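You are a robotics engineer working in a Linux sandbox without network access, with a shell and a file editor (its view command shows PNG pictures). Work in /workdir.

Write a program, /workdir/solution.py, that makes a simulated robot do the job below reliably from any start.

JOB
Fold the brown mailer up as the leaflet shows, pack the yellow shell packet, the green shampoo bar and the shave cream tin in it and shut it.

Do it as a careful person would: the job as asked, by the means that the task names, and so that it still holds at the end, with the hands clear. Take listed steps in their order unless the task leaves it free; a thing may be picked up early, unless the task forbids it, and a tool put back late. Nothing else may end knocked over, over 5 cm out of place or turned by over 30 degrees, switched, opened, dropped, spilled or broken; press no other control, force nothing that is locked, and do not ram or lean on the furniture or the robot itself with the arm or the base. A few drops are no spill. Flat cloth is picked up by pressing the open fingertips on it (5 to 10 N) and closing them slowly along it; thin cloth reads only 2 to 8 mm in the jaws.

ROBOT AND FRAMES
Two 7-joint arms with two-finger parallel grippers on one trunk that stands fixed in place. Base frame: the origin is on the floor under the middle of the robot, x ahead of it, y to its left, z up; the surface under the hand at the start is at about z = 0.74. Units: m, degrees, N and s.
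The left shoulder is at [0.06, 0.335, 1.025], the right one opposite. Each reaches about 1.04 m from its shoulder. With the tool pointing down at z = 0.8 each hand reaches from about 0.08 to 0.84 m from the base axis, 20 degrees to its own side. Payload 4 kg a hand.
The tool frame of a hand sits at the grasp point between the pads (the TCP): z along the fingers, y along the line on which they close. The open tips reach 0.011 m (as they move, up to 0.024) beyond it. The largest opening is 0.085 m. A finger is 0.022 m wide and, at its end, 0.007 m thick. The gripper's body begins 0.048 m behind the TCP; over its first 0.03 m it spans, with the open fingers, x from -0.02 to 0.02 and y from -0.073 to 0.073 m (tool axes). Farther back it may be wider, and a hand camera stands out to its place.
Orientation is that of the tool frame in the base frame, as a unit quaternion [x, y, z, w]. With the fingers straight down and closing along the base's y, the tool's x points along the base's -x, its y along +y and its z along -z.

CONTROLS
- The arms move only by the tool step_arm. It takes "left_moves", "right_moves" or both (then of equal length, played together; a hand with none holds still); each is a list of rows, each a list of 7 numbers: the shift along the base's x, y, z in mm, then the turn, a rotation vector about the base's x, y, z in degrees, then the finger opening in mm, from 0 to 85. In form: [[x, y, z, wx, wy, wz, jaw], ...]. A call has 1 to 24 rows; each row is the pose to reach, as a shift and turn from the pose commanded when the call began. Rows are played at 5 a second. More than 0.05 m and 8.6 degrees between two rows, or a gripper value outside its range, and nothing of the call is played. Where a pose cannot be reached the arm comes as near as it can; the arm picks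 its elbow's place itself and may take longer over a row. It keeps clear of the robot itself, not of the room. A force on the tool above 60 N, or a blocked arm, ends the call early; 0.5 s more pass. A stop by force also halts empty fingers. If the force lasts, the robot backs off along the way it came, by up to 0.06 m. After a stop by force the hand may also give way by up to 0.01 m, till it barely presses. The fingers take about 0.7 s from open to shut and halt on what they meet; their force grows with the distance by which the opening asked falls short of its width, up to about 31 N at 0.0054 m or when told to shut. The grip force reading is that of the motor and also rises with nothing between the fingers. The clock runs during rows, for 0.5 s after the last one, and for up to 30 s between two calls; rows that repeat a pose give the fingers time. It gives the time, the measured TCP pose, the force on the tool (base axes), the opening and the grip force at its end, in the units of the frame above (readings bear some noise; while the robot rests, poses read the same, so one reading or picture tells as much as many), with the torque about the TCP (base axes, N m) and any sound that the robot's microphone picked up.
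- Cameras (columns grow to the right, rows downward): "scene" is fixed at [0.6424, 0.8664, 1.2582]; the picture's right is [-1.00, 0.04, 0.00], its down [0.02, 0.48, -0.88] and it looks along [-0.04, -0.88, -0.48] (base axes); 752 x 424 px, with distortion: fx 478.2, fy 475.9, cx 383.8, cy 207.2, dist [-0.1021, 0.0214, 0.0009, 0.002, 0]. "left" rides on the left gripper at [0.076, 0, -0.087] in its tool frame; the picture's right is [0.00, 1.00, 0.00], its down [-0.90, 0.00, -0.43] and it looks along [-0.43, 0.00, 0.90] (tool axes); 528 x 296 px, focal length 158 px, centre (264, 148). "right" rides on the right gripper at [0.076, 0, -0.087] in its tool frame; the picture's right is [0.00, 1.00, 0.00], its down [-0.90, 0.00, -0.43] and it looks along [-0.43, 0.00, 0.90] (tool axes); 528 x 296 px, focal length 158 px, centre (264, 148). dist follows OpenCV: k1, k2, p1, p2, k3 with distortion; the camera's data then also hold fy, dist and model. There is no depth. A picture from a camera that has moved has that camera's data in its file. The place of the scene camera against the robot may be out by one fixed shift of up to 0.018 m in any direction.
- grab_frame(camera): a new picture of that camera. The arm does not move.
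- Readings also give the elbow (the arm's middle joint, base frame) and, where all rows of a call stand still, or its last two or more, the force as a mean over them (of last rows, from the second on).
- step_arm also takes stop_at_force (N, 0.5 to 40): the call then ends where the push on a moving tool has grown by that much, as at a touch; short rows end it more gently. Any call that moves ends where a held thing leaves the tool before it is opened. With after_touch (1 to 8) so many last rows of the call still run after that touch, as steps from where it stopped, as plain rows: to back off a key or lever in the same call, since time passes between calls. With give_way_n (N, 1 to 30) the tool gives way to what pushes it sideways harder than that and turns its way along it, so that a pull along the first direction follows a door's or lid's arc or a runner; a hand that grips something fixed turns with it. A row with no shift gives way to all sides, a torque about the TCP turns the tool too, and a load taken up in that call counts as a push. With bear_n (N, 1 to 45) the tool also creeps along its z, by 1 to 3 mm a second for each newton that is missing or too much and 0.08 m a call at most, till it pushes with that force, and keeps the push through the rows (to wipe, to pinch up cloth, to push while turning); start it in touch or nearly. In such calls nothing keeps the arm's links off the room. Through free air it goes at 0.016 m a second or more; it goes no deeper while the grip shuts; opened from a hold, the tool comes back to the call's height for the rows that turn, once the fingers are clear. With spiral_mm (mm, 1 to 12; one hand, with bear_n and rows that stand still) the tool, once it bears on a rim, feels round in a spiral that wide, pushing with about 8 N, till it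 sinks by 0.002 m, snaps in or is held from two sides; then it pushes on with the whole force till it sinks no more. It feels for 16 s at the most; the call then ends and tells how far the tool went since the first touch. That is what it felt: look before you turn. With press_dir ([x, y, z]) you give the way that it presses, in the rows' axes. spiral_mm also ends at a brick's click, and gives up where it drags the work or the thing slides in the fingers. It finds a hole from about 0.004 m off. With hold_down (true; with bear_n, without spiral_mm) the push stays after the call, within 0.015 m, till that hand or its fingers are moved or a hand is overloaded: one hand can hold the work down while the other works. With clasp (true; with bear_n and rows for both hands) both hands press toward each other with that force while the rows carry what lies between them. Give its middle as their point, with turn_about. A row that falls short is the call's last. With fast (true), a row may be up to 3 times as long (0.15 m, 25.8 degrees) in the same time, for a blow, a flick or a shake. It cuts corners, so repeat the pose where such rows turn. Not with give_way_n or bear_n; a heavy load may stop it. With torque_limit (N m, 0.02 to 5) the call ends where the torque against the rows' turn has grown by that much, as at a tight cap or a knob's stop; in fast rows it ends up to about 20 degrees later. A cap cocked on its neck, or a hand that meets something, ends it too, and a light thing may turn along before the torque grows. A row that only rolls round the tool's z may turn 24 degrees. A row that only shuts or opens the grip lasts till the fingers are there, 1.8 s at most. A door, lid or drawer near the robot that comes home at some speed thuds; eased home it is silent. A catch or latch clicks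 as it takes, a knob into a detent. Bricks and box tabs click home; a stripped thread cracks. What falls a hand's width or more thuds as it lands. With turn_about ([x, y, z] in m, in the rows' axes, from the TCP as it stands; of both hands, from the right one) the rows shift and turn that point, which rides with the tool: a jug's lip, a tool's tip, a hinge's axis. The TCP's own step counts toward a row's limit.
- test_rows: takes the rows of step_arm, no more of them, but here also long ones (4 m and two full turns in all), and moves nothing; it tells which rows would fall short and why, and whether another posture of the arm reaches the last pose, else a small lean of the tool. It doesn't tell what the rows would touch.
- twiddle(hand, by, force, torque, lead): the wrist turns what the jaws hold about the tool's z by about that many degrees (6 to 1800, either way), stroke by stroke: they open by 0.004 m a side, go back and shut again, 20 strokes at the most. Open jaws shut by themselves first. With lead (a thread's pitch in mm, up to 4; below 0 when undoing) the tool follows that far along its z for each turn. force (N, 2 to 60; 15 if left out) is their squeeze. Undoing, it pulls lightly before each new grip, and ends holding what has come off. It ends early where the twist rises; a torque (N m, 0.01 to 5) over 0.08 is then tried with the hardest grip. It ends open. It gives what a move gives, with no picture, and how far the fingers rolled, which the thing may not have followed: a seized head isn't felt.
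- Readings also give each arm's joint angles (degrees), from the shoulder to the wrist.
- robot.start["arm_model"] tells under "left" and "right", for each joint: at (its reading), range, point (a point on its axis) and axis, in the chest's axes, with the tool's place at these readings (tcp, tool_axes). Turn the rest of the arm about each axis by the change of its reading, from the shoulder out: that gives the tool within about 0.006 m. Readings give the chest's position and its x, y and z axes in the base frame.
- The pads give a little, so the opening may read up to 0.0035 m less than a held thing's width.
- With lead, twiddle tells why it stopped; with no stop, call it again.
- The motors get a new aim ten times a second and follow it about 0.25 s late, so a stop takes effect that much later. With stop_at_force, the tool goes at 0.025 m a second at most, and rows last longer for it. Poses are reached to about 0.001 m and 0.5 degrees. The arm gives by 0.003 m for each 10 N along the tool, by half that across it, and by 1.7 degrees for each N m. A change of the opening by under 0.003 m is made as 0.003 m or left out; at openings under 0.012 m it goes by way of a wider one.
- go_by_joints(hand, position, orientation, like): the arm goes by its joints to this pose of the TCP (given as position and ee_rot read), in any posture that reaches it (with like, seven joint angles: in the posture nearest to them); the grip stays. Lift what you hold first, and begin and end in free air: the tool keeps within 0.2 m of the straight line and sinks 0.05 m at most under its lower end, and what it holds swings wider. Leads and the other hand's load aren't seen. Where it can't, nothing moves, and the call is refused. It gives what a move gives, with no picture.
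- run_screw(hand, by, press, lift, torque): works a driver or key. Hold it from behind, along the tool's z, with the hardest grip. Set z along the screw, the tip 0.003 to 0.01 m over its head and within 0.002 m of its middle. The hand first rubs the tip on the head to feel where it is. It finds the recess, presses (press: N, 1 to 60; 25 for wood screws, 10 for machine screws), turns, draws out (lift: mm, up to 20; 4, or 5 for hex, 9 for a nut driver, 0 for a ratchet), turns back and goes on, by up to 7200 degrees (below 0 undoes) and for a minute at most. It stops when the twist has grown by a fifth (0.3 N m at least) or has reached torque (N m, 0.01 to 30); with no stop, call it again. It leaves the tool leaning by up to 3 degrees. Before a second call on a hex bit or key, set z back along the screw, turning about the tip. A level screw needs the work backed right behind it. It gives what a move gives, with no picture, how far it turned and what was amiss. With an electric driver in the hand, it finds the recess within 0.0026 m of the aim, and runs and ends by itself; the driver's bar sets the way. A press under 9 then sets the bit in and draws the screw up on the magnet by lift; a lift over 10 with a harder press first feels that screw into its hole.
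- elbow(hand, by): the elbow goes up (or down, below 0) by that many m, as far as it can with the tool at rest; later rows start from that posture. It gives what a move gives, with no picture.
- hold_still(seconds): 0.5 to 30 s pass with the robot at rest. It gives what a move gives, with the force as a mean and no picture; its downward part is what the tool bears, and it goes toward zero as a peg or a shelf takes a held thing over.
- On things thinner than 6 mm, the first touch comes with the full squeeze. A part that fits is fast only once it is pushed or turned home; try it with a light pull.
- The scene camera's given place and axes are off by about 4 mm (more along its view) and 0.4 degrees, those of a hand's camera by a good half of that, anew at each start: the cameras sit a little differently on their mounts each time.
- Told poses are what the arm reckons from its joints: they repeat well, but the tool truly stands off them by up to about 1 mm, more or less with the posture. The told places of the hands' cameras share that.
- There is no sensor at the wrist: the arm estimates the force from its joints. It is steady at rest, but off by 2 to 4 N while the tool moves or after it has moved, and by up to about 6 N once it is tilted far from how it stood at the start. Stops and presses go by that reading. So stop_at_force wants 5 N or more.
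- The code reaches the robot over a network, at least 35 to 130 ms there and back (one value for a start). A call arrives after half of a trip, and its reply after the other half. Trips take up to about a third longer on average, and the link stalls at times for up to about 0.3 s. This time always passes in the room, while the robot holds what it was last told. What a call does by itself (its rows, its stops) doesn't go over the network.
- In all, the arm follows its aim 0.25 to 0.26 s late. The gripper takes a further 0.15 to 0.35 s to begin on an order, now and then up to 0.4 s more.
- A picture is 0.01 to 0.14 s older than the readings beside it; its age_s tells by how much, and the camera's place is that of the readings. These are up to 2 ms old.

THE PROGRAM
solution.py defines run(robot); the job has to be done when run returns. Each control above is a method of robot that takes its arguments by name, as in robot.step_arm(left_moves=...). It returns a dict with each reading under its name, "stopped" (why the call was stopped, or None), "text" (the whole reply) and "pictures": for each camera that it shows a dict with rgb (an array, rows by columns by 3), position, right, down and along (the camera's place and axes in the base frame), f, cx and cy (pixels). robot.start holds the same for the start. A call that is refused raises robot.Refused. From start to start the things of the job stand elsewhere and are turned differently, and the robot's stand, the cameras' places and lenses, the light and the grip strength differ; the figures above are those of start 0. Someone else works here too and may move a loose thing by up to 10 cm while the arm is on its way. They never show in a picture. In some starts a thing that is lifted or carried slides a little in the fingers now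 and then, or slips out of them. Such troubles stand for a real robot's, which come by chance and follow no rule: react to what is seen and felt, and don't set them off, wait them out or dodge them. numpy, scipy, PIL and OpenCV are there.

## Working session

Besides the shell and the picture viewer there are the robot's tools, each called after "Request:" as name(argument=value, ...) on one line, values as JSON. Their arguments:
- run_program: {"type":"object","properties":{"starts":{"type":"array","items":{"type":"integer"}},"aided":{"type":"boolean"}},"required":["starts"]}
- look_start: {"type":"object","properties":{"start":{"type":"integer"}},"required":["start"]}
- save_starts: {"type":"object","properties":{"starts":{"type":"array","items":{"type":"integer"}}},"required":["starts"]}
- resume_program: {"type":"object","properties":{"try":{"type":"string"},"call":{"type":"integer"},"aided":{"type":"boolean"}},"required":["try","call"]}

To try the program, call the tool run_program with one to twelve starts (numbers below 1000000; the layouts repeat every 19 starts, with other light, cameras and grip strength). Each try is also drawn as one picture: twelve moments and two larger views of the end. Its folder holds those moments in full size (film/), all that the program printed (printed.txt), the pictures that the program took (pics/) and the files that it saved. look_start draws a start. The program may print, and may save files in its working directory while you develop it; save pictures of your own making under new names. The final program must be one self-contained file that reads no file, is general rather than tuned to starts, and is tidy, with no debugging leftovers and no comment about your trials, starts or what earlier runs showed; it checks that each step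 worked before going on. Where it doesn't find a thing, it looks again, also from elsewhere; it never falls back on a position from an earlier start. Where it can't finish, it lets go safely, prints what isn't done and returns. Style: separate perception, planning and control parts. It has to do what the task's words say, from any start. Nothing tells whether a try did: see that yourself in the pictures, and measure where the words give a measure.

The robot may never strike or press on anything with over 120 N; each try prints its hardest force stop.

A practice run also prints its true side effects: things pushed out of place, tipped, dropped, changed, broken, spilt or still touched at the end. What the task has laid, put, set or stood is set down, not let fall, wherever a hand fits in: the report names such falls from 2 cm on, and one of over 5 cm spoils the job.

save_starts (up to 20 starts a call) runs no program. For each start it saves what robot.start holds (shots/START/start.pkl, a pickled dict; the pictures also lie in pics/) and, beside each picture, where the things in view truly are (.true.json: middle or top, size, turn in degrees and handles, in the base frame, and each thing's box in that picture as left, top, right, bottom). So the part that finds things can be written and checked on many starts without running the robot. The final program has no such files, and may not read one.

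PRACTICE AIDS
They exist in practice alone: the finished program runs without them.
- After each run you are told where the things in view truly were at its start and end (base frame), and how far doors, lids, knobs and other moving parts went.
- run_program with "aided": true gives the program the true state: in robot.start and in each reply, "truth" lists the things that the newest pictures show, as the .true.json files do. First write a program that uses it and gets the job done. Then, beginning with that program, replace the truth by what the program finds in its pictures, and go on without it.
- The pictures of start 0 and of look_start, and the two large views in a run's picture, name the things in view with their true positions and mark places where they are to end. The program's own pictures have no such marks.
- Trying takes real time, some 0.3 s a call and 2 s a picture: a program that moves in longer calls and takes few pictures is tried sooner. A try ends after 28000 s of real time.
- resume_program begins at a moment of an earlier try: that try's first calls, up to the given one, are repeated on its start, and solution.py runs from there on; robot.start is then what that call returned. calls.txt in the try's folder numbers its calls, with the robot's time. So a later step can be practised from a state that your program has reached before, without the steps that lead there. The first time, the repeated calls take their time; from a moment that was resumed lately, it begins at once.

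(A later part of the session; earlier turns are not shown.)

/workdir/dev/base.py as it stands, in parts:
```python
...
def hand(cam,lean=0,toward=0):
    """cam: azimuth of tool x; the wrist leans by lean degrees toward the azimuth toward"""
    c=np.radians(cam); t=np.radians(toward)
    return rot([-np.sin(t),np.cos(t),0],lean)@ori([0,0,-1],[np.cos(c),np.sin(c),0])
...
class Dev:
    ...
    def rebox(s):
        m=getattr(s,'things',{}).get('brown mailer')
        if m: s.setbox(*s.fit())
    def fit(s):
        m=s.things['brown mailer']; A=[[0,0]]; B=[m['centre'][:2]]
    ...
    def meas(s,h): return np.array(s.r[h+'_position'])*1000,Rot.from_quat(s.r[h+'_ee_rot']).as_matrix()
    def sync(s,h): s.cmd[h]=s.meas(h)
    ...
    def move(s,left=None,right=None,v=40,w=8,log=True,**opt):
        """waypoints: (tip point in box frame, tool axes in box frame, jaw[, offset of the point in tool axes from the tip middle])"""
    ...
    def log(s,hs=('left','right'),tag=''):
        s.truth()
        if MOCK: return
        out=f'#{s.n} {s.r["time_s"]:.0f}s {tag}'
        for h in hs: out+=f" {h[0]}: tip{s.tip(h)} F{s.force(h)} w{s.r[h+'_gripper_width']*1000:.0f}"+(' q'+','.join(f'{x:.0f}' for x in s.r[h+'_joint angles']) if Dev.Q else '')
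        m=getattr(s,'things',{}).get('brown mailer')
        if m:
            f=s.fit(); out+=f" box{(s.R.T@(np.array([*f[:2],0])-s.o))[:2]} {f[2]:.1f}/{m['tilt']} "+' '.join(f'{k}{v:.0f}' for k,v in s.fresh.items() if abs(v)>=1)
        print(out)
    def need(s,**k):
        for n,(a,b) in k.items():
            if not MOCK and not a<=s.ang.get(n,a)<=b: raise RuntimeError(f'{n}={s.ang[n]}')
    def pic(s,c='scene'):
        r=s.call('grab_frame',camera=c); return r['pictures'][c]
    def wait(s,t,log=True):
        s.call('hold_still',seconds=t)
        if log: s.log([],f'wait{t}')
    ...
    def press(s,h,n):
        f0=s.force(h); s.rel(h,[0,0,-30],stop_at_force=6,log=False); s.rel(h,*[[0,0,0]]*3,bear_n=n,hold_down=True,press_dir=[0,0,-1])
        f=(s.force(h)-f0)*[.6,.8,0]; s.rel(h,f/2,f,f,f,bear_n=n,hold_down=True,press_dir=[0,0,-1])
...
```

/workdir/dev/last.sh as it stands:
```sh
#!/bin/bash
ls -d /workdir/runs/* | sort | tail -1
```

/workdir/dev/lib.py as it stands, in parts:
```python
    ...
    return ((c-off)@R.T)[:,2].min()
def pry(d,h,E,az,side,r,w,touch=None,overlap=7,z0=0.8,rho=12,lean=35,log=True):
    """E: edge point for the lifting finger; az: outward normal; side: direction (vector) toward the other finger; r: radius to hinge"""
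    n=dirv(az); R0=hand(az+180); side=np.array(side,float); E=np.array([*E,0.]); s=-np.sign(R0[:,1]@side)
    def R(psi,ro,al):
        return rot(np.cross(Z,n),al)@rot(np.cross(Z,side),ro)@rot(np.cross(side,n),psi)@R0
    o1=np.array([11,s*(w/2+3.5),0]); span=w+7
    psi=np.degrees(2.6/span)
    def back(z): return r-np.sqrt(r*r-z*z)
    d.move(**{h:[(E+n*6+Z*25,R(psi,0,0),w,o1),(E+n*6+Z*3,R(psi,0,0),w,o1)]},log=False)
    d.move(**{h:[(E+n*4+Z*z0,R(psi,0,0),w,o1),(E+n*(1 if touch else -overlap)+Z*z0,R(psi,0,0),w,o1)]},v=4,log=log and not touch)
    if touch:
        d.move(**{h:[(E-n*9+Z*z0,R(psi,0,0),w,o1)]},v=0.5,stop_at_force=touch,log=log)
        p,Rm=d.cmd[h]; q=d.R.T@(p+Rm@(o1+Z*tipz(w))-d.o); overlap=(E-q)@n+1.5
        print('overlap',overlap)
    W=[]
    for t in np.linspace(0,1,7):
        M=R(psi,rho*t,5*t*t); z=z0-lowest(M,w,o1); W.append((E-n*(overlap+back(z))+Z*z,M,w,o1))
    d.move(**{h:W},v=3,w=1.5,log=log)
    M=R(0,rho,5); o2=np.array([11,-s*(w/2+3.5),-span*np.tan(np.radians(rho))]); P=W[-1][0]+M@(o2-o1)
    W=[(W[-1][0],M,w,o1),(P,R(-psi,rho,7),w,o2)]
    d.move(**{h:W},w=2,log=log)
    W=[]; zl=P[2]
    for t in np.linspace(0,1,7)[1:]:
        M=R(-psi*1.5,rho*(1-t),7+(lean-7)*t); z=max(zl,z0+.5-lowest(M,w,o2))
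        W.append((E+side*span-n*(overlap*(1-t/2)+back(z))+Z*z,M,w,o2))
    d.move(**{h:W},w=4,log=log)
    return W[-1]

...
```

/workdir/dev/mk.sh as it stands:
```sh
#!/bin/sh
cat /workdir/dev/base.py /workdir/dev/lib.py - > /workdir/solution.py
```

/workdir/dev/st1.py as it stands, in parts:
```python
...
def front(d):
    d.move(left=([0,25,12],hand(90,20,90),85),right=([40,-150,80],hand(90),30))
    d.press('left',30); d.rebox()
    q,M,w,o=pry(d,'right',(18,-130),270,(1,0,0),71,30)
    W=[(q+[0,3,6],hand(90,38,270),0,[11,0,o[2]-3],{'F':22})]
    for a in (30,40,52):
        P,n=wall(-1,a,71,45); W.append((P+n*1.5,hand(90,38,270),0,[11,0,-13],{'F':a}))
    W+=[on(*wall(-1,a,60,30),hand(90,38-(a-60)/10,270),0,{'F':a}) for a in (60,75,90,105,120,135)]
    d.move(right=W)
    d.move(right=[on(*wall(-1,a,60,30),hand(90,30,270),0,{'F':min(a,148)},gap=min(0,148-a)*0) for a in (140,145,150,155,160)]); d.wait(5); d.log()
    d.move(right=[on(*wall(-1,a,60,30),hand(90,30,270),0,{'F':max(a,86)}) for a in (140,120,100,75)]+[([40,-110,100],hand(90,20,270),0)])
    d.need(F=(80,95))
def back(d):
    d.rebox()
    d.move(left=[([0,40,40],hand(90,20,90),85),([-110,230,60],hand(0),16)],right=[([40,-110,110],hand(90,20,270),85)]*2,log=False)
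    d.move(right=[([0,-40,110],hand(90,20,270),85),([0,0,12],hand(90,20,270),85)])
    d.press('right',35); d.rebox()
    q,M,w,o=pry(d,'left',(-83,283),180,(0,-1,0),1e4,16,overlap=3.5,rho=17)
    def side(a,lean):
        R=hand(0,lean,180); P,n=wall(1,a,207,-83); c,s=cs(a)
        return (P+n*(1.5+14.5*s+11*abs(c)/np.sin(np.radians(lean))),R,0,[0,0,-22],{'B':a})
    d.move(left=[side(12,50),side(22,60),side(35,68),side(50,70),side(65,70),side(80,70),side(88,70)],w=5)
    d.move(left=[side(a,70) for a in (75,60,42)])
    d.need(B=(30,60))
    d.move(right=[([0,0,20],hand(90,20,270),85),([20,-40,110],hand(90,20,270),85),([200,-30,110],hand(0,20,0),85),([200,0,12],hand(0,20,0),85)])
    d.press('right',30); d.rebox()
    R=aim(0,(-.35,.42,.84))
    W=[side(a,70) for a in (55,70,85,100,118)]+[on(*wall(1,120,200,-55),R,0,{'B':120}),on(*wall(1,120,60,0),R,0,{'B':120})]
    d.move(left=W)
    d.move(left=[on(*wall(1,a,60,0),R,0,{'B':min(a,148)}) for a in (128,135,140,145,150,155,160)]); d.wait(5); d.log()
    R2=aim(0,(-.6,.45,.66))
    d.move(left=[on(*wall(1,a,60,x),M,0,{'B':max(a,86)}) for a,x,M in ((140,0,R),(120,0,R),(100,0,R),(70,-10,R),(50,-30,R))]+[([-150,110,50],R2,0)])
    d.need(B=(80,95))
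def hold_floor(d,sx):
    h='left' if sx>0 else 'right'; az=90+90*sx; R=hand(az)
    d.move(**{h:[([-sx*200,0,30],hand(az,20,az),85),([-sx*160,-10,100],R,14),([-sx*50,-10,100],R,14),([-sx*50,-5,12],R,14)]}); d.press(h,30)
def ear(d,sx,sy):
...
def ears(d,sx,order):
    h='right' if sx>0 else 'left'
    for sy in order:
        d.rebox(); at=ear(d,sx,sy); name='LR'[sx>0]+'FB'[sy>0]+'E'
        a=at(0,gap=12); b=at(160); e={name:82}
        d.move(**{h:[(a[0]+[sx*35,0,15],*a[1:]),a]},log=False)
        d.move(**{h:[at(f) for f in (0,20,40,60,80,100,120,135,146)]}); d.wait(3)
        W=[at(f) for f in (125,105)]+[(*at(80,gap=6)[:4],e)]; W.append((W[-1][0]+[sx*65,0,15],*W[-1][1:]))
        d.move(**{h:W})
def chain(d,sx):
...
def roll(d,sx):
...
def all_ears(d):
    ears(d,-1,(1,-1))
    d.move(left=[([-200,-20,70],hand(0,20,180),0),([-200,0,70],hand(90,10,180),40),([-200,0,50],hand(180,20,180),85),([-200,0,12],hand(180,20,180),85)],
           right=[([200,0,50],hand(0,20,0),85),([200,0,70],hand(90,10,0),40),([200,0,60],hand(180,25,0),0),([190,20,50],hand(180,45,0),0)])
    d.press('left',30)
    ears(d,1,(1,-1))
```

Request:
run_program(starts=[12], aided=true)

```text
start 12: the program crashed; ended at 78 s after 29 calls; force stops 0; side effects: kit box is still touched; picture: runs/024_start12/film.png
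truly, at the start (base frame, m): brown mailer middle [0.478, 0.144, 0.741], turned -90.0 degrees; yellow shell packet middle [0.511, -0.252, 0.756], turned 84.0 degrees; brown mailer inside top [0.482, 0.144, 0.743], turned -90.0 degrees; green shampoo bar middle [0.591, -0.26, 0.756], turned 84.0 degrees; shave cream tin middle [0.67, -0.268, 0.756], turned 84.0 degrees; brown goods board middle [0.591, -0.26, 0.744], turned 84.0 degrees; brown mailer front wall middle [0.384, 0.145, 0.741], turned to 0.0 degrees (shut 90.0, open 0.0); brown mailer right front ear middle [0.384, 0.024, 0.741], turned to -0.0 degrees (shut 90.0, open 0.0); brown mailer right outer wall middle [0.477, 0.01, 0.741], turned to -0.0 degrees (shut 90.0, open 0.0); brown mailer back wall middle [0.573, 0.144, 0.741], turned to -0.0 degrees (shut 90.0, open 0.0); brown mailer right inner wall middle [0.477, -0.067, 0.741], turned to 0.0 degrees (shut 90.0, open 0.0); brown mailer left front ear middle [0.386, 0.266, 0.741], turned to -0.0 degrees (shut 90.0, open 0.0); brown mailer left outer wall middle [0.479, 0.278, 0.741], turned to -0.0 degrees (shut 90.0, open 0.0); brown mailer right wall top middle [0.477, -0.028, 0.741], turned to 0.0 degrees (shut 90.0, open 0.0); brown mailer right back ear middle [0.571, 0.023, 0.741], turned to 0.0 degrees (shut 90.0, open 0.0); brown mailer left back ear middle [0.572, 0.265, 0.741], turned to 0.0 degrees (shut 90.0, open 0.0)
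truly, at the end (base frame, m): brown mailer middle [0.481, 0.145, 0.741], turned -90.0 degrees; yellow shell packet middle [0.511, -0.252, 0.756], turned 84.0 degrees; brown mailer inside top [0.485, 0.145, 0.743], turned -90.0 degrees; green shampoo bar middle [0.591, -0.26, 0.756], turned 84.0 degrees; shave cream tin middle [0.67, -0.268, 0.756], turned 84.0 degrees; brown mailer front wall middle [0.421, 0.145, 0.777], turned to 88.0 degrees (shut 90.0, open 0.0); brown mailer back wall middle [0.575, 0.145, 0.742], turned to 0.0 degrees (shut 90.0, open 0.0); brown mailer left lid wing middle [0.668, 0.259, 0.742], turned to 0.0 degrees (shut 90.0, open 0.0); brown mailer right outer wall middle [0.481, 0.011, 0.742], turned to 0.0 degrees (shut 90.0, open 0.0); brown mailer left outer wall middle [0.481, 0.279, 0.742], turned to 0.0 degrees (shut 90.0, open 0.0); brown mailer right front ear middle [0.41, 0.026, 0.775], turned to -23.0 degrees (shut 90.0, open 0.0); brown mailer left front ear middle [0.41, 0.264, 0.775], turned to -23.0 degrees (shut 90.0, open 0.0); brown mailer right back ear middle [0.574, 0.024, 0.742], turned to 0.0 degrees (shut 90.0, open 0.0); brown mailer left back ear middle [0.574, 0.267, 0.742], turned to 0.0 degrees (shut 90.0, open 0.0); brown mailer lid middle [0.668, 0.145, 0.742], turned to -0.0 degrees (shut 90.0, open 0.0); brown mailer tuck flap middle [0.757, 0.146, 0.742], turned to 0.0 degrees (shut 90.0, open 0.0)
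truly, parts that move: brown mailer front wall turns from 90 (shut) to 0 (open) degrees: 0 at the start, 0 to 151.9 on the way, 88 at the end; brown mailer right front ear turns from 90 (shut) to 0 (open) degrees: -0 at the start, -47.1 to -0 on the way, -23 at the end; brown mailer right outer wall turns from 90 (shut) to 0 (open) degrees: -0 at the start, -0 to -0 on the way, 0 at the end; brown mailer back wall turns from 90 (shut) to 0 (open) degrees: -0 at the start, -0 to -0 on the way, 0 at the end; brown mailer right inner wall turns from 90 (shut) to 0 (open) degrees: 0 at the start, 0 to 0 on the way, -0 at the end; brown mailer left front ear turns from 90 (shut) to 0 (open) degrees: -0 at the start, -47.1 to -0 on the way, -23 at the end; brown mailer left outer wall turns from 90 (shut) to 0 (open) degrees: -0 at the start, -0 to -0 on the way, 0 at the end; brown mailer right wall top turns from 90 (shut) to 0 (open) degrees: 0 at the start, 0 to 0 on the way, 0 at the end
36s  r: tip[  38.2 -133.4    7.2] F[ 2.  -6.3 -2.8] w30 q92,50,23,107,43,25,-112 box[0.1 0.7] -90.1/0 F16
   lost 5
#13 40s  r: tip[ 29.2 -20.8  47.8] F[-0.6 -4.6  0.1] w0 q67,46,6,95,44,33,-100 box[0.4 1.6] -89.6/0 F132
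#14 42s  r: tip[28.9 -7.9 33.1] F[  2.7 -10.9  11.6] w0 q65,48,7,94,45,31,-99 box[0.4 1.6] -89.6/0 F148 RFE-30 LFE-30
#15 47s wait5 box[0.4 1.6] -89.6/0 F152 RFE-47 LFE-47
#15 47s  l: tip[-0.2 25.7  5.3] F[ 0.2  0.5 29.3] w86 q6,59,-25,77,15,66,-31 r: tip[29.  -6.  29.7] F[ 0.8 -6.9  7.5] w0 q65,48,6,94,44,31,-98 box[0.4 1.6] -89.6/0 F152 RFE-47 LFE-47
#16 50s  r: tip[  40.1 -109.    99.8] F[ 0.2 -0.4 -1. ] w0 q63,36,-4,97,31,43,-89 box[0.4 1.6] -89.6/0 F88 RFE-23 LFE-23
back
#18 56s  r: tip[-0.5  1.1 11.8] F[ 0.8 -1.7 -0.2] w85 q54,54,-4,80,32,39,-80 box[-0.1 -0.1] -89.6/0 F88 LFE-23 RFE-23
#20 58s  r: tip[-1.5  1.2  5.5] F[ 7.2 -6.6 24.7] w86 q55,55,-3,80,33,38,-81 box[-1.4  0.7] -89.7/0 F88 RFE-23 LFE-23
#21 59s  r: tip[-1.1  1.2  5.5] F[ 4.9 -3.8 34.7] w86 q55,55,-3,80,33,37,-81 box[-1.4  0.7] -89.7/0 F88 RFE-23 LFE-23
#23 62s  l: tip[-99.8 270.6   0.3] F[-5.9 -1.2  9.8] w16 q-2,75,-40,36,41,77,75 box[0. 0.] -89.7/0 F88 RFE-23 LFE-23
#24 65s  l: tip[-97.1 270.5   3.9] F[-3.6 -2.   8.3] w16 q-11,63,-37,71,48,43,58 box[0. 0.] -89.7/0 F88 RFE-23 LFE-23
#25 67s  l: tip[-94.3 267.1   0.6] F[-1.5 -3.2  6.7] w17 q-12,63,-37,72,45,40,48 box[0. 0.] -89.7/0 F88 RFE-23 LFE-23
#26 70s  l: tip[-94.8 267.6   6.6] F[-5.9 -1.  10.2] w16 q-21,82,-58,38,25,73,78 box[0. 0.] -89.7/0 F88 RFE-23 LFE-23
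   lost 5
#28 76s  l: tip[-62.   83.8 199.4] F[-3.2 -1.7  1.4] w0 q-54,80,-79,86,7,59,90 box[0.1 0. ] -90.0/0 F88 RFE-23 LFE-23
#29 78s  l: tip[-63.8 226.7 118.3] F[-2.6 -0.8 -0.3] w0 q-35,91,-75,46,8,77,97 box[ 0.1 -0. ] -90.0/0 F88 RFE-23 LFE-23
Traceback (most recent call last):
  File "solution.py", line 275, in run
    d=Dev(robot); start(d); front(d); print('back'); back(d)
                                                     ~~~~^^^
  File "solution.py", line 213, in back
    d.need(B=(30,60))
    ~~~~~~^^^^^^^^^^^
  File "solution.py", line 123, in need
    if not MOCK and not a<=s.ang.get(n,a)<=b: raise RuntimeError(f'{n}={s.ang[n]}')
                                              ^^^^^^^^^^^^^^^^^^^^^^^^^^^^^^^^^^^^^
RuntimeError: B=0.0
```

```bash
cd /workdir; cat $(dev/last.sh)/printed.txt | tr -s ' '| sed -n '14,200p'
```

```text
#15 47s l: tip[-0.2 25.7 5.3] F[ 0.2 0.5 29.3] w86 q6,59,-25,77,15,66,-31 r: tip[29. -6. 29.7] F[ 0.8 -6.9 7.5] w0 q65,48,6,94,44,31,-98 box[0.4 1.6] -89.6/0 F152 RFE-47 LFE-47
#16 50s r: tip[ 40.1 -109. 99.8] F[ 0.2 -0.4 -1. ] w0 q63,36,-4,97,31,43,-89 box[0.4 1.6] -89.6/0 F88 RFE-23 LFE-23
back
#18 56s r: tip[-0.5 1.1 11.8] F[ 0.8 -1.7 -0.2] w85 q54,54,-4,80,32,39,-80 box[-0.1 -0.1] -89.6/0 F88 LFE-23 RFE-23
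#20 58s r: tip[-1.5 1.2 5.5] F[ 7.2 -6.6 24.7] w86 q55,55,-3,80,33,38,-81 box[-1.4 0.7] -89.7/0 F88 RFE-23 LFE-23
#21 59s r: tip[-1.1 1.2 5.5] F[ 4.9 -3.8 34.7] w86 q55,55,-3,80,33,37,-81 box[-1.4 0.7] -89.7/0 F88 RFE-23 LFE-23
#23 62s l: tip[-99.8 270.6 0.3] F[-5.9 -1.2 9.8] w16 q-2,75,-40,36,41,77,75 box[0. 0.] -89.7/0 F88 RFE-23 LFE-23
#24 65s l: tip[-97.1 270.5 3.9] F[-3.6 -2. 8.3] w16 q-11,63,-37,71,48,43,58 box[0. 0.] -89.7/0 F88 RFE-23 LFE-23
#25 67s l: tip[-94.3 267.1 0.6] F[-1.5 -3.2 6.7] w17 q-12,63,-37,72,45,40,48 box[0. 0.] -89.7/0 F88 RFE-23 LFE-23
#26 70s l: tip[-94.8 267.6 6.6] F[-5.9 -1. 10.2] w16 q-21,82,-58,38,25,73,78 box[0. 0.] -89.7/0 F88 RFE-23 LFE-23
 lost 5
#28 76s l: tip[-62. 83.8 199.4] F[-3.2 -1.7 1.4] w0 q-54,80,-79,86,7,59,90 box[0.1 0. ] -90.0/0 F88 RFE-23 LFE-23
#29 78s l: tip[-63.8 226.7 118.3] F[-2.6 -0.8 -0.3] w0 q-35,91,-75,46,8,77,97 box[ 0.1 -0. ] -90.0/0 F88 RFE-23 LFE-23
Traceback (most recent call last):
 File "solution.py", line 275, in run
 d=Dev(robot); start(d); front(d); print('back'); back(d)
 ~~~~^^^
 File "solution.py", line 213, in back
 d.need(B=(30,60))
 ~~~~~~^^^^^^^^^^^
 File "solution.py", line 123, in need
 if not MOCK and not a<=s.ang.get(n,a)<=b: raise RuntimeError(f'{n}={s.ang[n]}')
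 ^^^^^^^^^^^^^^^^^^^^^^^^^^^^^^^^^^^^^
RuntimeError: B=0.0
```

```bash
cd /workdir; python3 - <<'EOF'
s=open('dev/base.py').read()
s=s.replace("""        m=getattr(s,'things',{}).get('brown mailer')
        if m:
            f=""","""        if Dev.E:
            for h in hs:
                p,R=s.meas(h); out+=f" err{s.R.T@(p-s.cmd[h][0])}{s.R.T@Rot.from_matrix(R@s.cmd[h][1].T).as_rotvec(degrees=True)}"
        m=getattr(s,'things',{}).get('brown mailer')
        if m:
            f=""").replace("Q=True","Q=True; E=False")
s=s.replace("        print(out)","        print(re.sub(' +',' ',out).replace('[ ','[').replace(' ]',']'))")
open('dev/base.py','w').write(s)
EOF
(cat dev/st1.py; cat <<'EOF'
def run(robot):
    d=Dev(robot); Dev.E=True
    mv=d.move
    def m2(*a,**k):
        k['log']=True; r=mv(*a,**k); d.wait(1,False); d.log(['left']); d.pic('left'); return r
    d.move=m2
    q,M,w,o=pry(d,'left',(-83,283),180,(0,-1,0),1e4,16,overlap=3.5,rho=17)
EOF
) | dev/mk.sh
```

```text
(no output)
```

Request:
resume_program(try="024_start12", call=21, aided=true)

```text
start 12: the program ran to its end; ended at 79 s after 15 calls; force stops 0; side effects: kit box is still touched; picture: runs/025_start12/film.png
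truly, at the start (base frame, m): brown mailer middle [0.478, 0.144, 0.741], turned -90.0 degrees; yellow shell packet middle [0.511, -0.252, 0.756], turned 84.0 degrees; brown mailer inside top [0.482, 0.144, 0.743], turned -90.0 degrees; green shampoo bar middle [0.591, -0.26, 0.756], turned 84.0 degrees; shave cream tin middle [0.67, -0.268, 0.756], turned 84.0 degrees; brown goods board middle [0.591, -0.26, 0.744], turned 84.0 degrees; brown mailer front wall middle [0.384, 0.145, 0.741], turned to 0.0 degrees (shut 90.0, open 0.0); brown mailer right front ear middle [0.384, 0.024, 0.741], turned to -0.0 degrees (shut 90.0, open 0.0); brown mailer right outer wall middle [0.477, 0.01, 0.741], turned to -0.0 degrees (shut 90.0, open 0.0); brown mailer back wall middle [0.573, 0.144, 0.741], turned to -0.0 degrees (shut 90.0, open 0.0); brown mailer right inner wall middle [0.477, -0.067, 0.741], turned to 0.0 degrees (shut 90.0, open 0.0); brown mailer left front ear middle [0.386, 0.266, 0.741], turned to -0.0 degrees (shut 90.0, open 0.0); brown mailer left outer wall middle [0.479, 0.278, 0.741], turned to -0.0 degrees (shut 90.0, open 0.0); brown mailer right wall top middle [0.477, -0.028, 0.741], turned to 0.0 degrees (shut 90.0, open 0.0); brown mailer right back ear middle [0.571, 0.023, 0.741], turned to 0.0 degrees (shut 90.0, open 0.0); brown mailer left back ear middle [0.572, 0.265, 0.741], turned to 0.0 degrees (shut 90.0, open 0.0)
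truly, at the end (base frame, m): brown mailer middle [0.481, 0.145, 0.741], turned -90.0 degrees; yellow shell packet middle [0.511, -0.252, 0.756], turned 84.0 degrees; brown mailer inside top [0.485, 0.145, 0.743], turned -90.0 degrees; green shampoo bar middle [0.591, -0.26, 0.756], turned 84.0 degrees; brown mailer front wall middle [0.421, 0.145, 0.777], turned to 88.0 degrees (shut 90.0, open 0.0); brown mailer left lid wing middle [0.668, 0.259, 0.742], turned to 0.0 degrees (shut 90.0, open 0.0); brown mailer back wall middle [0.576, 0.146, 0.741], turned to 0.0 degrees (shut 90.0, open 0.0); brown mailer tuck flap middle [0.758, 0.146, 0.741], turned to 0.0 degrees (shut 90.0, open 0.0); brown mailer right outer wall middle [0.481, 0.011, 0.742], turned to 0.1 degrees (shut 90.0, open 0.0); brown mailer lid middle [0.668, 0.146, 0.741], turned to -0.0 degrees (shut 90.0, open 0.0); brown mailer left outer wall middle [0.481, 0.279, 0.742], turned to 0.0 degrees (shut 90.0, open 0.0); brown mailer right front ear middle [0.411, 0.026, 0.775], turned to -23.0 degrees (shut 90.0, open 0.0); brown mailer left front ear middle [0.41, 0.264, 0.775], turned to -23.0 degrees (shut 90.0, open 0.0); brown mailer right back ear middle [0.574, 0.024, 0.742], turned to 0.0 degrees (shut 90.0, open 0.0); brown mailer left back ear middle [0.574, 0.267, 0.742], turned to 0.0 degrees (shut 90.0, open 0.0); brown mailer right wall top middle [0.481, -0.028, 0.742], turned to 0.0 degrees (shut 90.0, open 0.0)
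truly, parts that move: brown mailer front wall turns from 90 (shut) to 0 (open) degrees: 0 at the start, 0 to 151.9 on the way, 88 at the end; brown mailer right front ear turns from 90 (shut) to 0 (open) degrees: -0 at the start, -47.1 to -0 on the way, -23 at the end; brown mailer right outer wall turns from 90 (shut) to 0 (open) degrees: -0 at the start, -0 to 0.1 on the way, 0.1 at the end; brown mailer back wall turns from 90 (shut) to 0 (open) degrees: -0 at the start, -0 to -0 on the way, 0 at the end; brown mailer right inner wall turns from 90 (shut) to 0 (open) degrees: 0 at the start, 0 to 0 on the way, -0 at the end; brown mailer left front ear turns from 90 (shut) to 0 (open) degrees: -0 at the start, -47.1 to -0 on the way, -23 at the end; brown mailer left outer wall turns from 90 (shut) to 0 (open) degrees: -0 at the start, -0 to -0 on the way, 0 at the end; brown mailer right wall top turns from 90 (shut) to 0 (open) degrees: 0 at the start, 0 to 0 on the way, 0 at the end
#1 60s l: tip[-101. 272.6 3.1] F[-0.9 1.3 -0.1] w16 q-3,75,-40,34,40,78,77 err[0.1 -0.2 0.1][-0.1 -0.1 0.] box[0. 0.] -89.7/0 F88 RFE-23 LFE-23
#2 62s l: tip[-101.1 272.6 3.2] F[-0.9 1.3 0.] w16 q-3,75,-40,34,40,78,77 err[0. -0.2 0.2][-0.1 -0.1 0.] box[0. 0.] -89.7/0 F88 RFE-23 LFE-23
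#4 63s l: tip[-94.2 272.8 0.7] F[-4.1 1.6 0.6] w16 q-2,75,-40,34,40,78,76 err[-2.5 -0. -0.1][-0.1 0.1 0.2] box[0. 0.] -89.7/0 F88 RFE-23 LFE-23
#5 65s l: tip[-94. 272.9 0.8] F[-4.4 0.6 1.7] w16 q-2,75,-40,34,40,78,76 err[-2.2 0.1 0.][-0.1 0.1 0.2] box[0. 0.] -89.7/0 F88 RFE-23 LFE-23
#7 69s l: tip[-91.9 273.7 5.8] F[-0.6 -0.5 0.7] w16 q-12,63,-38,70,46,43,60 err[-0.5 0.4 -0.1][0.1 -0. 0.] box[0. 0.2] -89.9/0 F88 RFE-23 LFE-23
#8 71s l: tip[-91.8 273.7 5.8] F[-0.4 0.1 1.1] w16 q-12,63,-38,70,46,43,60 err[-0.5 0.4 -0.1][-0. -0.1 0.] box[0. 0.2] -89.9/0 F88 RFE-23 LFE-23
#10 73s l: tip[-91.6 271.3 5.] F[0.1 -0.8 3.4] w16 q-12,63,-38,71,44,40,49 err[-0.4 0.5 0.3][0.2 0.1 -0.1] box[-0.1 0.2] -89.8/0 F88 RFE-23 LFE-23
#11 75s l: tip[-91.6 271.3 5.] F[0.4 -0.7 3.4] w16 q-12,63,-38,71,44,40,49 err[-0.4 0.5 0.3][0.2 0.1 -0.1] box[-0.1 0.2] -89.8/0 F88 RFE-23 LFE-23
#13 78s l: tip[-87.6 270.3 8.3] F[-1. -0.7 -0.8] w16 q-21,83,-58,36,23,74,79 err[0. 0.8 -0.7][-0. -0.1 0.1] box[-0.1 0.2] -89.8/0 F88 RFE-23 LFE-23
#14 79s l: tip[-87.9 269.9 7.9] F[-0.9 -0.8 -0.9] w16 q-21,83,-58,37,24,74,79 err[-0.2 0.4 -1.1][0.1 0. 0.1] box[-0.1 0.2] -89.8/0 F88 RFE-23 LFE-23
```

```bash
cd /workdir
python3 - <<'EOF'
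s=open('dev/lib.py').read()
s=s.replace("rho=12,lean=35,log=True","rho=12,lean=35,adv=0,log=True")
s=s.replace("""(E+n*6+Z*3,R(psi,0,0),w,o1)]},log=False)
""","""(E+n*6+Z*5,R(psi,0,0),w,o1),(E+n*6+Z*5,R(psi,0,0),w,o1)]},log=False); d.sync(h)
""")
s=s.replace("W.append((E-n*(overlap+back(z))+Z*z,M,w,o1))","W.append((E-n*(overlap+adv*t+back(z))+Z*z,M,w,o1))")
s=s.replace("W=[(W[-1][0],M,w,o1),(P,R(-psi,rho,7),w,o2)]","W=[(W[-1][0],M,w,o1),(P-n*adv/4,R(-psi,rho,7),w,o2)]")
s=s.replace("n*(overlap*(1-t/2)+back(z))","n*(overlap*(1-t/2)+adv*1.25+back(z))")
open('dev/lib.py','w').write(s)
s=open('dev/st1.py').read()
s=s.replace("pry(d,'left',(-83,283),180,(0,-1,0),1e4,16,overlap=3.5,rho=17)","pry(d,'left',(-83,283),180,(0,-1,0),1e4,20,overlap=4.5,rho=13,adv=4)")
s=s.replace("    d.move(left=[side(12,50)","    d.need(B=(2,10))\n    d.move(left=[side(12,50)")
s=s.replace("(140,145,150,155,160)","(140,145,150,154,158)").replace("(128,135,140,145,150,155,160)","(128,135,140,145,150,154,158)")
s=s.replace("    d.move(left=[([0,40,40],hand(90,20,90),85),([-110,230,60],hand(0),16)],right=[([40,-110,110],hand(90,20,270),85)]*2,log=False)","    d.move(left=[([0,40,40],hand(90,20,90),85),([-110,230,60],hand(0),16)],right=[([40,-110,110],hand(90,20,270),85)]*2,log=False); d.sync('left'); d.sync('right')")
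open('dev/st1.py','w').write(s)
s=open('dev/st1.py').read()
s=s.replace("    d.move(right=[([0,-40,110],hand(90,20,270),85),([0,0,12],hand(90,20,270),85)])\n    d.press('right',35); d.rebox()\n","    d.move(right=[([0,-40,110],hand(90,20,270),85),([0,0,12],hand(90,20,270),85)])\n    d.press('right',35); back2(d)\ndef back2(d):\n    d.rebox()\n")
s=s.replace("    d.press('right',30); d.rebox()","    d.sync('right'); d.press('right',30); d.rebox()")
s=s.replace("]}); d.press(h,30)","]}); d.sync(h); d.press(h,30)").replace("    d.press('left',30)\n    ears","    d.sync('left'); d.sync('right'); d.press('left',30)\n    ears")
s=s.replace("a]},log=False)\n","a]},log=False); d.sync(h)\n")
open('dev/st1.py','w').write(s)
EOF
(cat dev/st1.py; cat <<'EOF'
def run(robot):
    d=Dev(robot); back2(d)
    print('ears'); all_ears(d); print('chain'); hold_floor(d,1); chain(d,1); roll(d,1)
EOF
) | dev/mk.sh; cat > dev/show.sh <<'EOF'
#!/bin/sh
cat $(/workdir/dev/last.sh)/printed.txt | tr -s ' ' | sed -n "${1:-1},${2:-999}p"
EOF
chmod +x dev/show.sh
```

```text
(no output)
```

Request:
resume_program(try="024_start12", call=21, aided=true)

```text
start 12: the program ran to its end; ended at 198 s after 63 calls; force stops 0; side effects: kit box is still touched; picture: runs/026_start12/film.png
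truly, at the start (base frame, m): brown mailer middle [0.478, 0.144, 0.741], turned -90.0 degrees; yellow shell packet middle [0.511, -0.252, 0.756], turned 84.0 degrees; brown mailer inside top [0.482, 0.144, 0.743], turned -90.0 degrees; green shampoo bar middle [0.591, -0.26, 0.756], turned 84.0 degrees; shave cream tin middle [0.67, -0.268, 0.756], turned 84.0 degrees; brown goods board middle [0.591, -0.26, 0.744], turned 84.0 degrees; brown mailer front wall middle [0.384, 0.145, 0.741], turned to 0.0 degrees (shut 90.0, open 0.0); brown mailer right front ear middle [0.384, 0.024, 0.741], turned to -0.0 degrees (shut 90.0, open 0.0); brown mailer right outer wall middle [0.477, 0.01, 0.741], turned to -0.0 degrees (shut 90.0, open 0.0); brown mailer back wall middle [0.573, 0.144, 0.741], turned to -0.0 degrees (shut 90.0, open 0.0); brown mailer right inner wall middle [0.477, -0.067, 0.741], turned to 0.0 degrees (shut 90.0, open 0.0); brown mailer left front ear middle [0.386, 0.266, 0.741], turned to -0.0 degrees (shut 90.0, open 0.0); brown mailer left outer wall middle [0.479, 0.278, 0.741], turned to -0.0 degrees (shut 90.0, open 0.0); brown mailer right wall top middle [0.477, -0.028, 0.741], turned to 0.0 degrees (shut 90.0, open 0.0); brown mailer right back ear middle [0.571, 0.023, 0.741], turned to 0.0 degrees (shut 90.0, open 0.0); brown mailer left back ear middle [0.572, 0.265, 0.741], turned to 0.0 degrees (shut 90.0, open 0.0)
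truly, at the end (base frame, m): brown mailer middle [0.489, 0.153, 0.741], turned -90.0 degrees; yellow shell packet middle [0.511, -0.252, 0.756], turned 84.0 degrees; brown mailer inside top [0.493, 0.153, 0.743], turned -90.0 degrees; green shampoo bar middle [0.591, -0.26, 0.756], turned 84.0 degrees; shave cream tin middle [0.67, -0.268, 0.756], turned 84.0 degrees; brown mailer front wall middle [0.426, 0.153, 0.777], turned to 84.0 degrees (shut 90.0, open 0.0); brown mailer back wall middle [0.556, 0.153, 0.776], turned to 76.8 degrees (shut 90.0, open 0.0); brown mailer left back ear middle [0.531, 0.256, 0.781], turned to 73.0 degrees (shut 90.0, open 0.0); brown mailer left outer wall middle [0.489, 0.287, 0.742], turned to 0.0 degrees (shut 90.0, open 0.0); brown mailer left front ear middle [0.413, 0.271, 0.774], turned to -30.0 degrees (shut 90.0, open 0.0); brown mailer right lid wing middle [0.561, 0.045, 0.87], turned to 37.3 degrees (shut 90.0, open 0.0); brown mailer right front ear middle [0.405, 0.043, 0.773], turned to -55.6 degrees (shut 90.0, open 0.0); brown mailer right back ear middle [0.531, 0.05, 0.781], turned to 72.3 degrees (shut 90.0, open 0.0); brown mailer left wall top middle [0.489, 0.326, 0.742], turned to -0.1 degrees (shut 90.0, open 0.0); brown mailer right outer wall middle [0.489, 0.019, 0.742], turned to 0.0 degrees (shut 90.0, open 0.0); brown mailer lid middle [0.577, 0.153, 0.867], turned to 0.6 degrees (shut 90.0, open 0.0)
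truly, parts that move: brown mailer front wall turns from 90 (shut) to 0 (open) degrees: 0 at the start, 0 to 108.5 on the way, 84 at the end; brown mailer right front ear turns from 90 (shut) to 0 (open) degrees: -0 at the start, -100.4 to -0 on the way, -55.6 at the end; brown mailer right outer wall turns from 90 (shut) to 0 (open) degrees: -0 at the start, -0.1 to 0.5 on the way, 0 at the end; brown mailer back wall turns from 90 (shut) to 0 (open) degrees: -0 at the start, -0 to 148.8 on the way, 76.8 at the end; brown mailer right inner wall turns from 90 (shut) to 0 (open) degrees: 0 at the start, 0 to 0.4 on the way, 0.1 at the end; brown mailer left front ear turns from 90 (shut) to 0 (open) degrees: -0 at the start, -71.4 to -0 on the way, -30 at the end; brown mailer left outer wall turns from 90 (shut) to 0 (open) degrees: -0 at the start, -1.1 to 0.3 on the way, 0 at the end; brown mailer right wall top turns from 90 (shut) to 0 (open) degrees: 0 at the start, -0.3 to 0 on the way, -0.1 at the end
.6] w15 q26,39,-7,117,52,11,16 box[0. 0.] -90.0/0 F84 B77 LBE73 LFE-30 RBE72 LW37
#46 170s r: tip[252.4 -3.1 5.] F[-0.3 1.1 0.1] w15 q28,39,-3,119,46,5,7 box[0. 0.] -90.0/0 F84 B77 LBE73 LFE-30 RBE72 LW37
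#47 173s r: tip[248.7 -3.9 9.7] F[-0.5 -2.4 -2.9] w15 q-30,66,-58,109,40,24,40 box[0. 0.] -90.0/0 F84 B77 LBE73 LFE-30 RBE72 LW37
   ! the right upper arm leant on something, up to 9 N
#48 175s r: tip[196.3 -0.5 82.9] F[-0.5 -0.5 -1.7] w0 q-32,68,-70,108,38,27,48 box[0. 0.] -90.0/0 F84 B77 LBE73 LFE-30 RW37 RBE72
#49 176s r: tip[105.2 0.3 62.2] F[-0.3 -1.3 -0.7] w0 q-18,68,-63,104,39,18,42 box[0. 0.] -90.0/0 RBE72 F84 B77 LBE73 RW37 RFE-56 LFE-30
#50 179s wait2 box[0. 0.] -90.0/0 RBE72 F84 B77 LBE73 RW37 RFE-56 LFE-30
#51 182s r: tip[108.6 -9.8 122.3] F[0.2 -1.4 -1.7] w0 q-1,39,-41,114,-2,6,-20 box[0. 0.] -90.0/0 F84 B77 LBE73 RW37 LFE-30 RBE72 RFE-56
#52 183s r: tip[90.4 -8.9 121.5] F[-0.2 -1.8 -1.8] w10 q3,39,-40,112,-2,6,-22 box[0.1 -0.] -90.0/0 F84 B77 RW37 LBE73 LFE-30 RBE72 RFE-56 LW37
#53 184s r: tip[80.7 -8. 104.7] F[-0.1 -1.2 -0.1] w36 q14,37,-28,109,-4,8,-26 box[0. 0.] -90.0/0 F84 B77 RW37 LBE73 RBE72 LFE-30 RFE-56
#54 186s r: tip[76.5 -6.9 83.1] F[0.6 -1. -1.1] w56 q25,38,-18,107,-4,10,-30 box[0. 0.] -90.0/0 F84 RBE72 B77 LBE73 RW37 RFE-56 LFE-30
#55 187s r: tip[73.4 -7.5 67.9] F[0.3 -1.2 -1.3] w59 q35,39,-8,104,-3,13,-35 box[0.2 -0.] -90.0/0 F84 RBE72 B77 LBE73 RFE-56 RW37 LFE-30
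#56 188s r: tip[74.4 -8.2 55.6] F[-0.1 -0.7 0.1] w54 q47,40,3,99,-1,22,-42 box[0.2 -0.] -90.0/0 F84 RBE72 B77 LBE73 RFE-56 RW37 LFE-30
#57 190s r: tip[78. -9.6 44.7] F[-0.6 0.7 0.3] w46 q54,43,10,94,1,29,-48 box[0.2 -0.] -90.0/0 F84 RBE72 RFE-56 B77 LBE73 LFE-30 RW37
#58 191s r: tip[83.5 -9.9 35.5] F[-1.1 1. -1.] w34 q58,46,14,90,2,35,-51 box[0.2 -0.] -90.0/0 RBE72 F84 RFE-56 B77 LBE73 LFE-30 RW37
#59 192s r: tip[89.3 -10.2 30.2] F[-1.7 -0.1 -0.3] w23 q58,46,14,92,2,34,-51 box[0.2 -0.] -90.0/0 RBE72 F84 RFE-56 B77 LBE73 LFE-30 RW37
#60 193s r: tip[95.3 -9.7 28.1] F[-1.8 0.1 -0.4] w11 q58,45,14,93,2,33,-51 box[0.2 -0.] -90.0/0 RBE72 F84 RFE-56 B77 LBE73 LFE-30 RW37
#61 195s r: tip[95.4 -10. 28.5] F[-1.9 0.2 -0.3] w3 q58,45,14,93,2,33,-51 box[0.2 -0.] -90.0/0 RBE72 F84 RFE-56 B77 LBE73 LFE-30 RW37
#62 197s r: tip[95.3 -10.3 28.6] F[-1.6 0.6 0.1] w30 q58,45,14,93,2,32,-51 box[0.2 -0.] -90.0/0 RBE72 F84 RFE-56 B77 LBE73 LFE-30 RW37
#63 198s r: tip[95.5 -30.2 110.8] F[0.2 -1.5 -0.7] w30 q60,36,15,92,4,42,-52 box[0.1 -0.] -90.0/0 F84 B77 LBE73 LFE-30 RW37 RFE-56 RBE72 LW37
```

```bash
cd /workdir; ls dev; wc -l dev/*.py
```

```text
base.py
geo.py
kin.py
last.sh
lib.py
mk.sh
mock.py
mont.py
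shape.py
show.sh
st1.py
topview.py
  142 dev/base.py
   25 dev/geo.py
   44 dev/kin.py
   47 dev/lib.py
   53 dev/mock.py
   15 dev/mont.py
   98 dev/shape.py
   90 dev/st1.py
   14 dev/topview.py
  528 total
```

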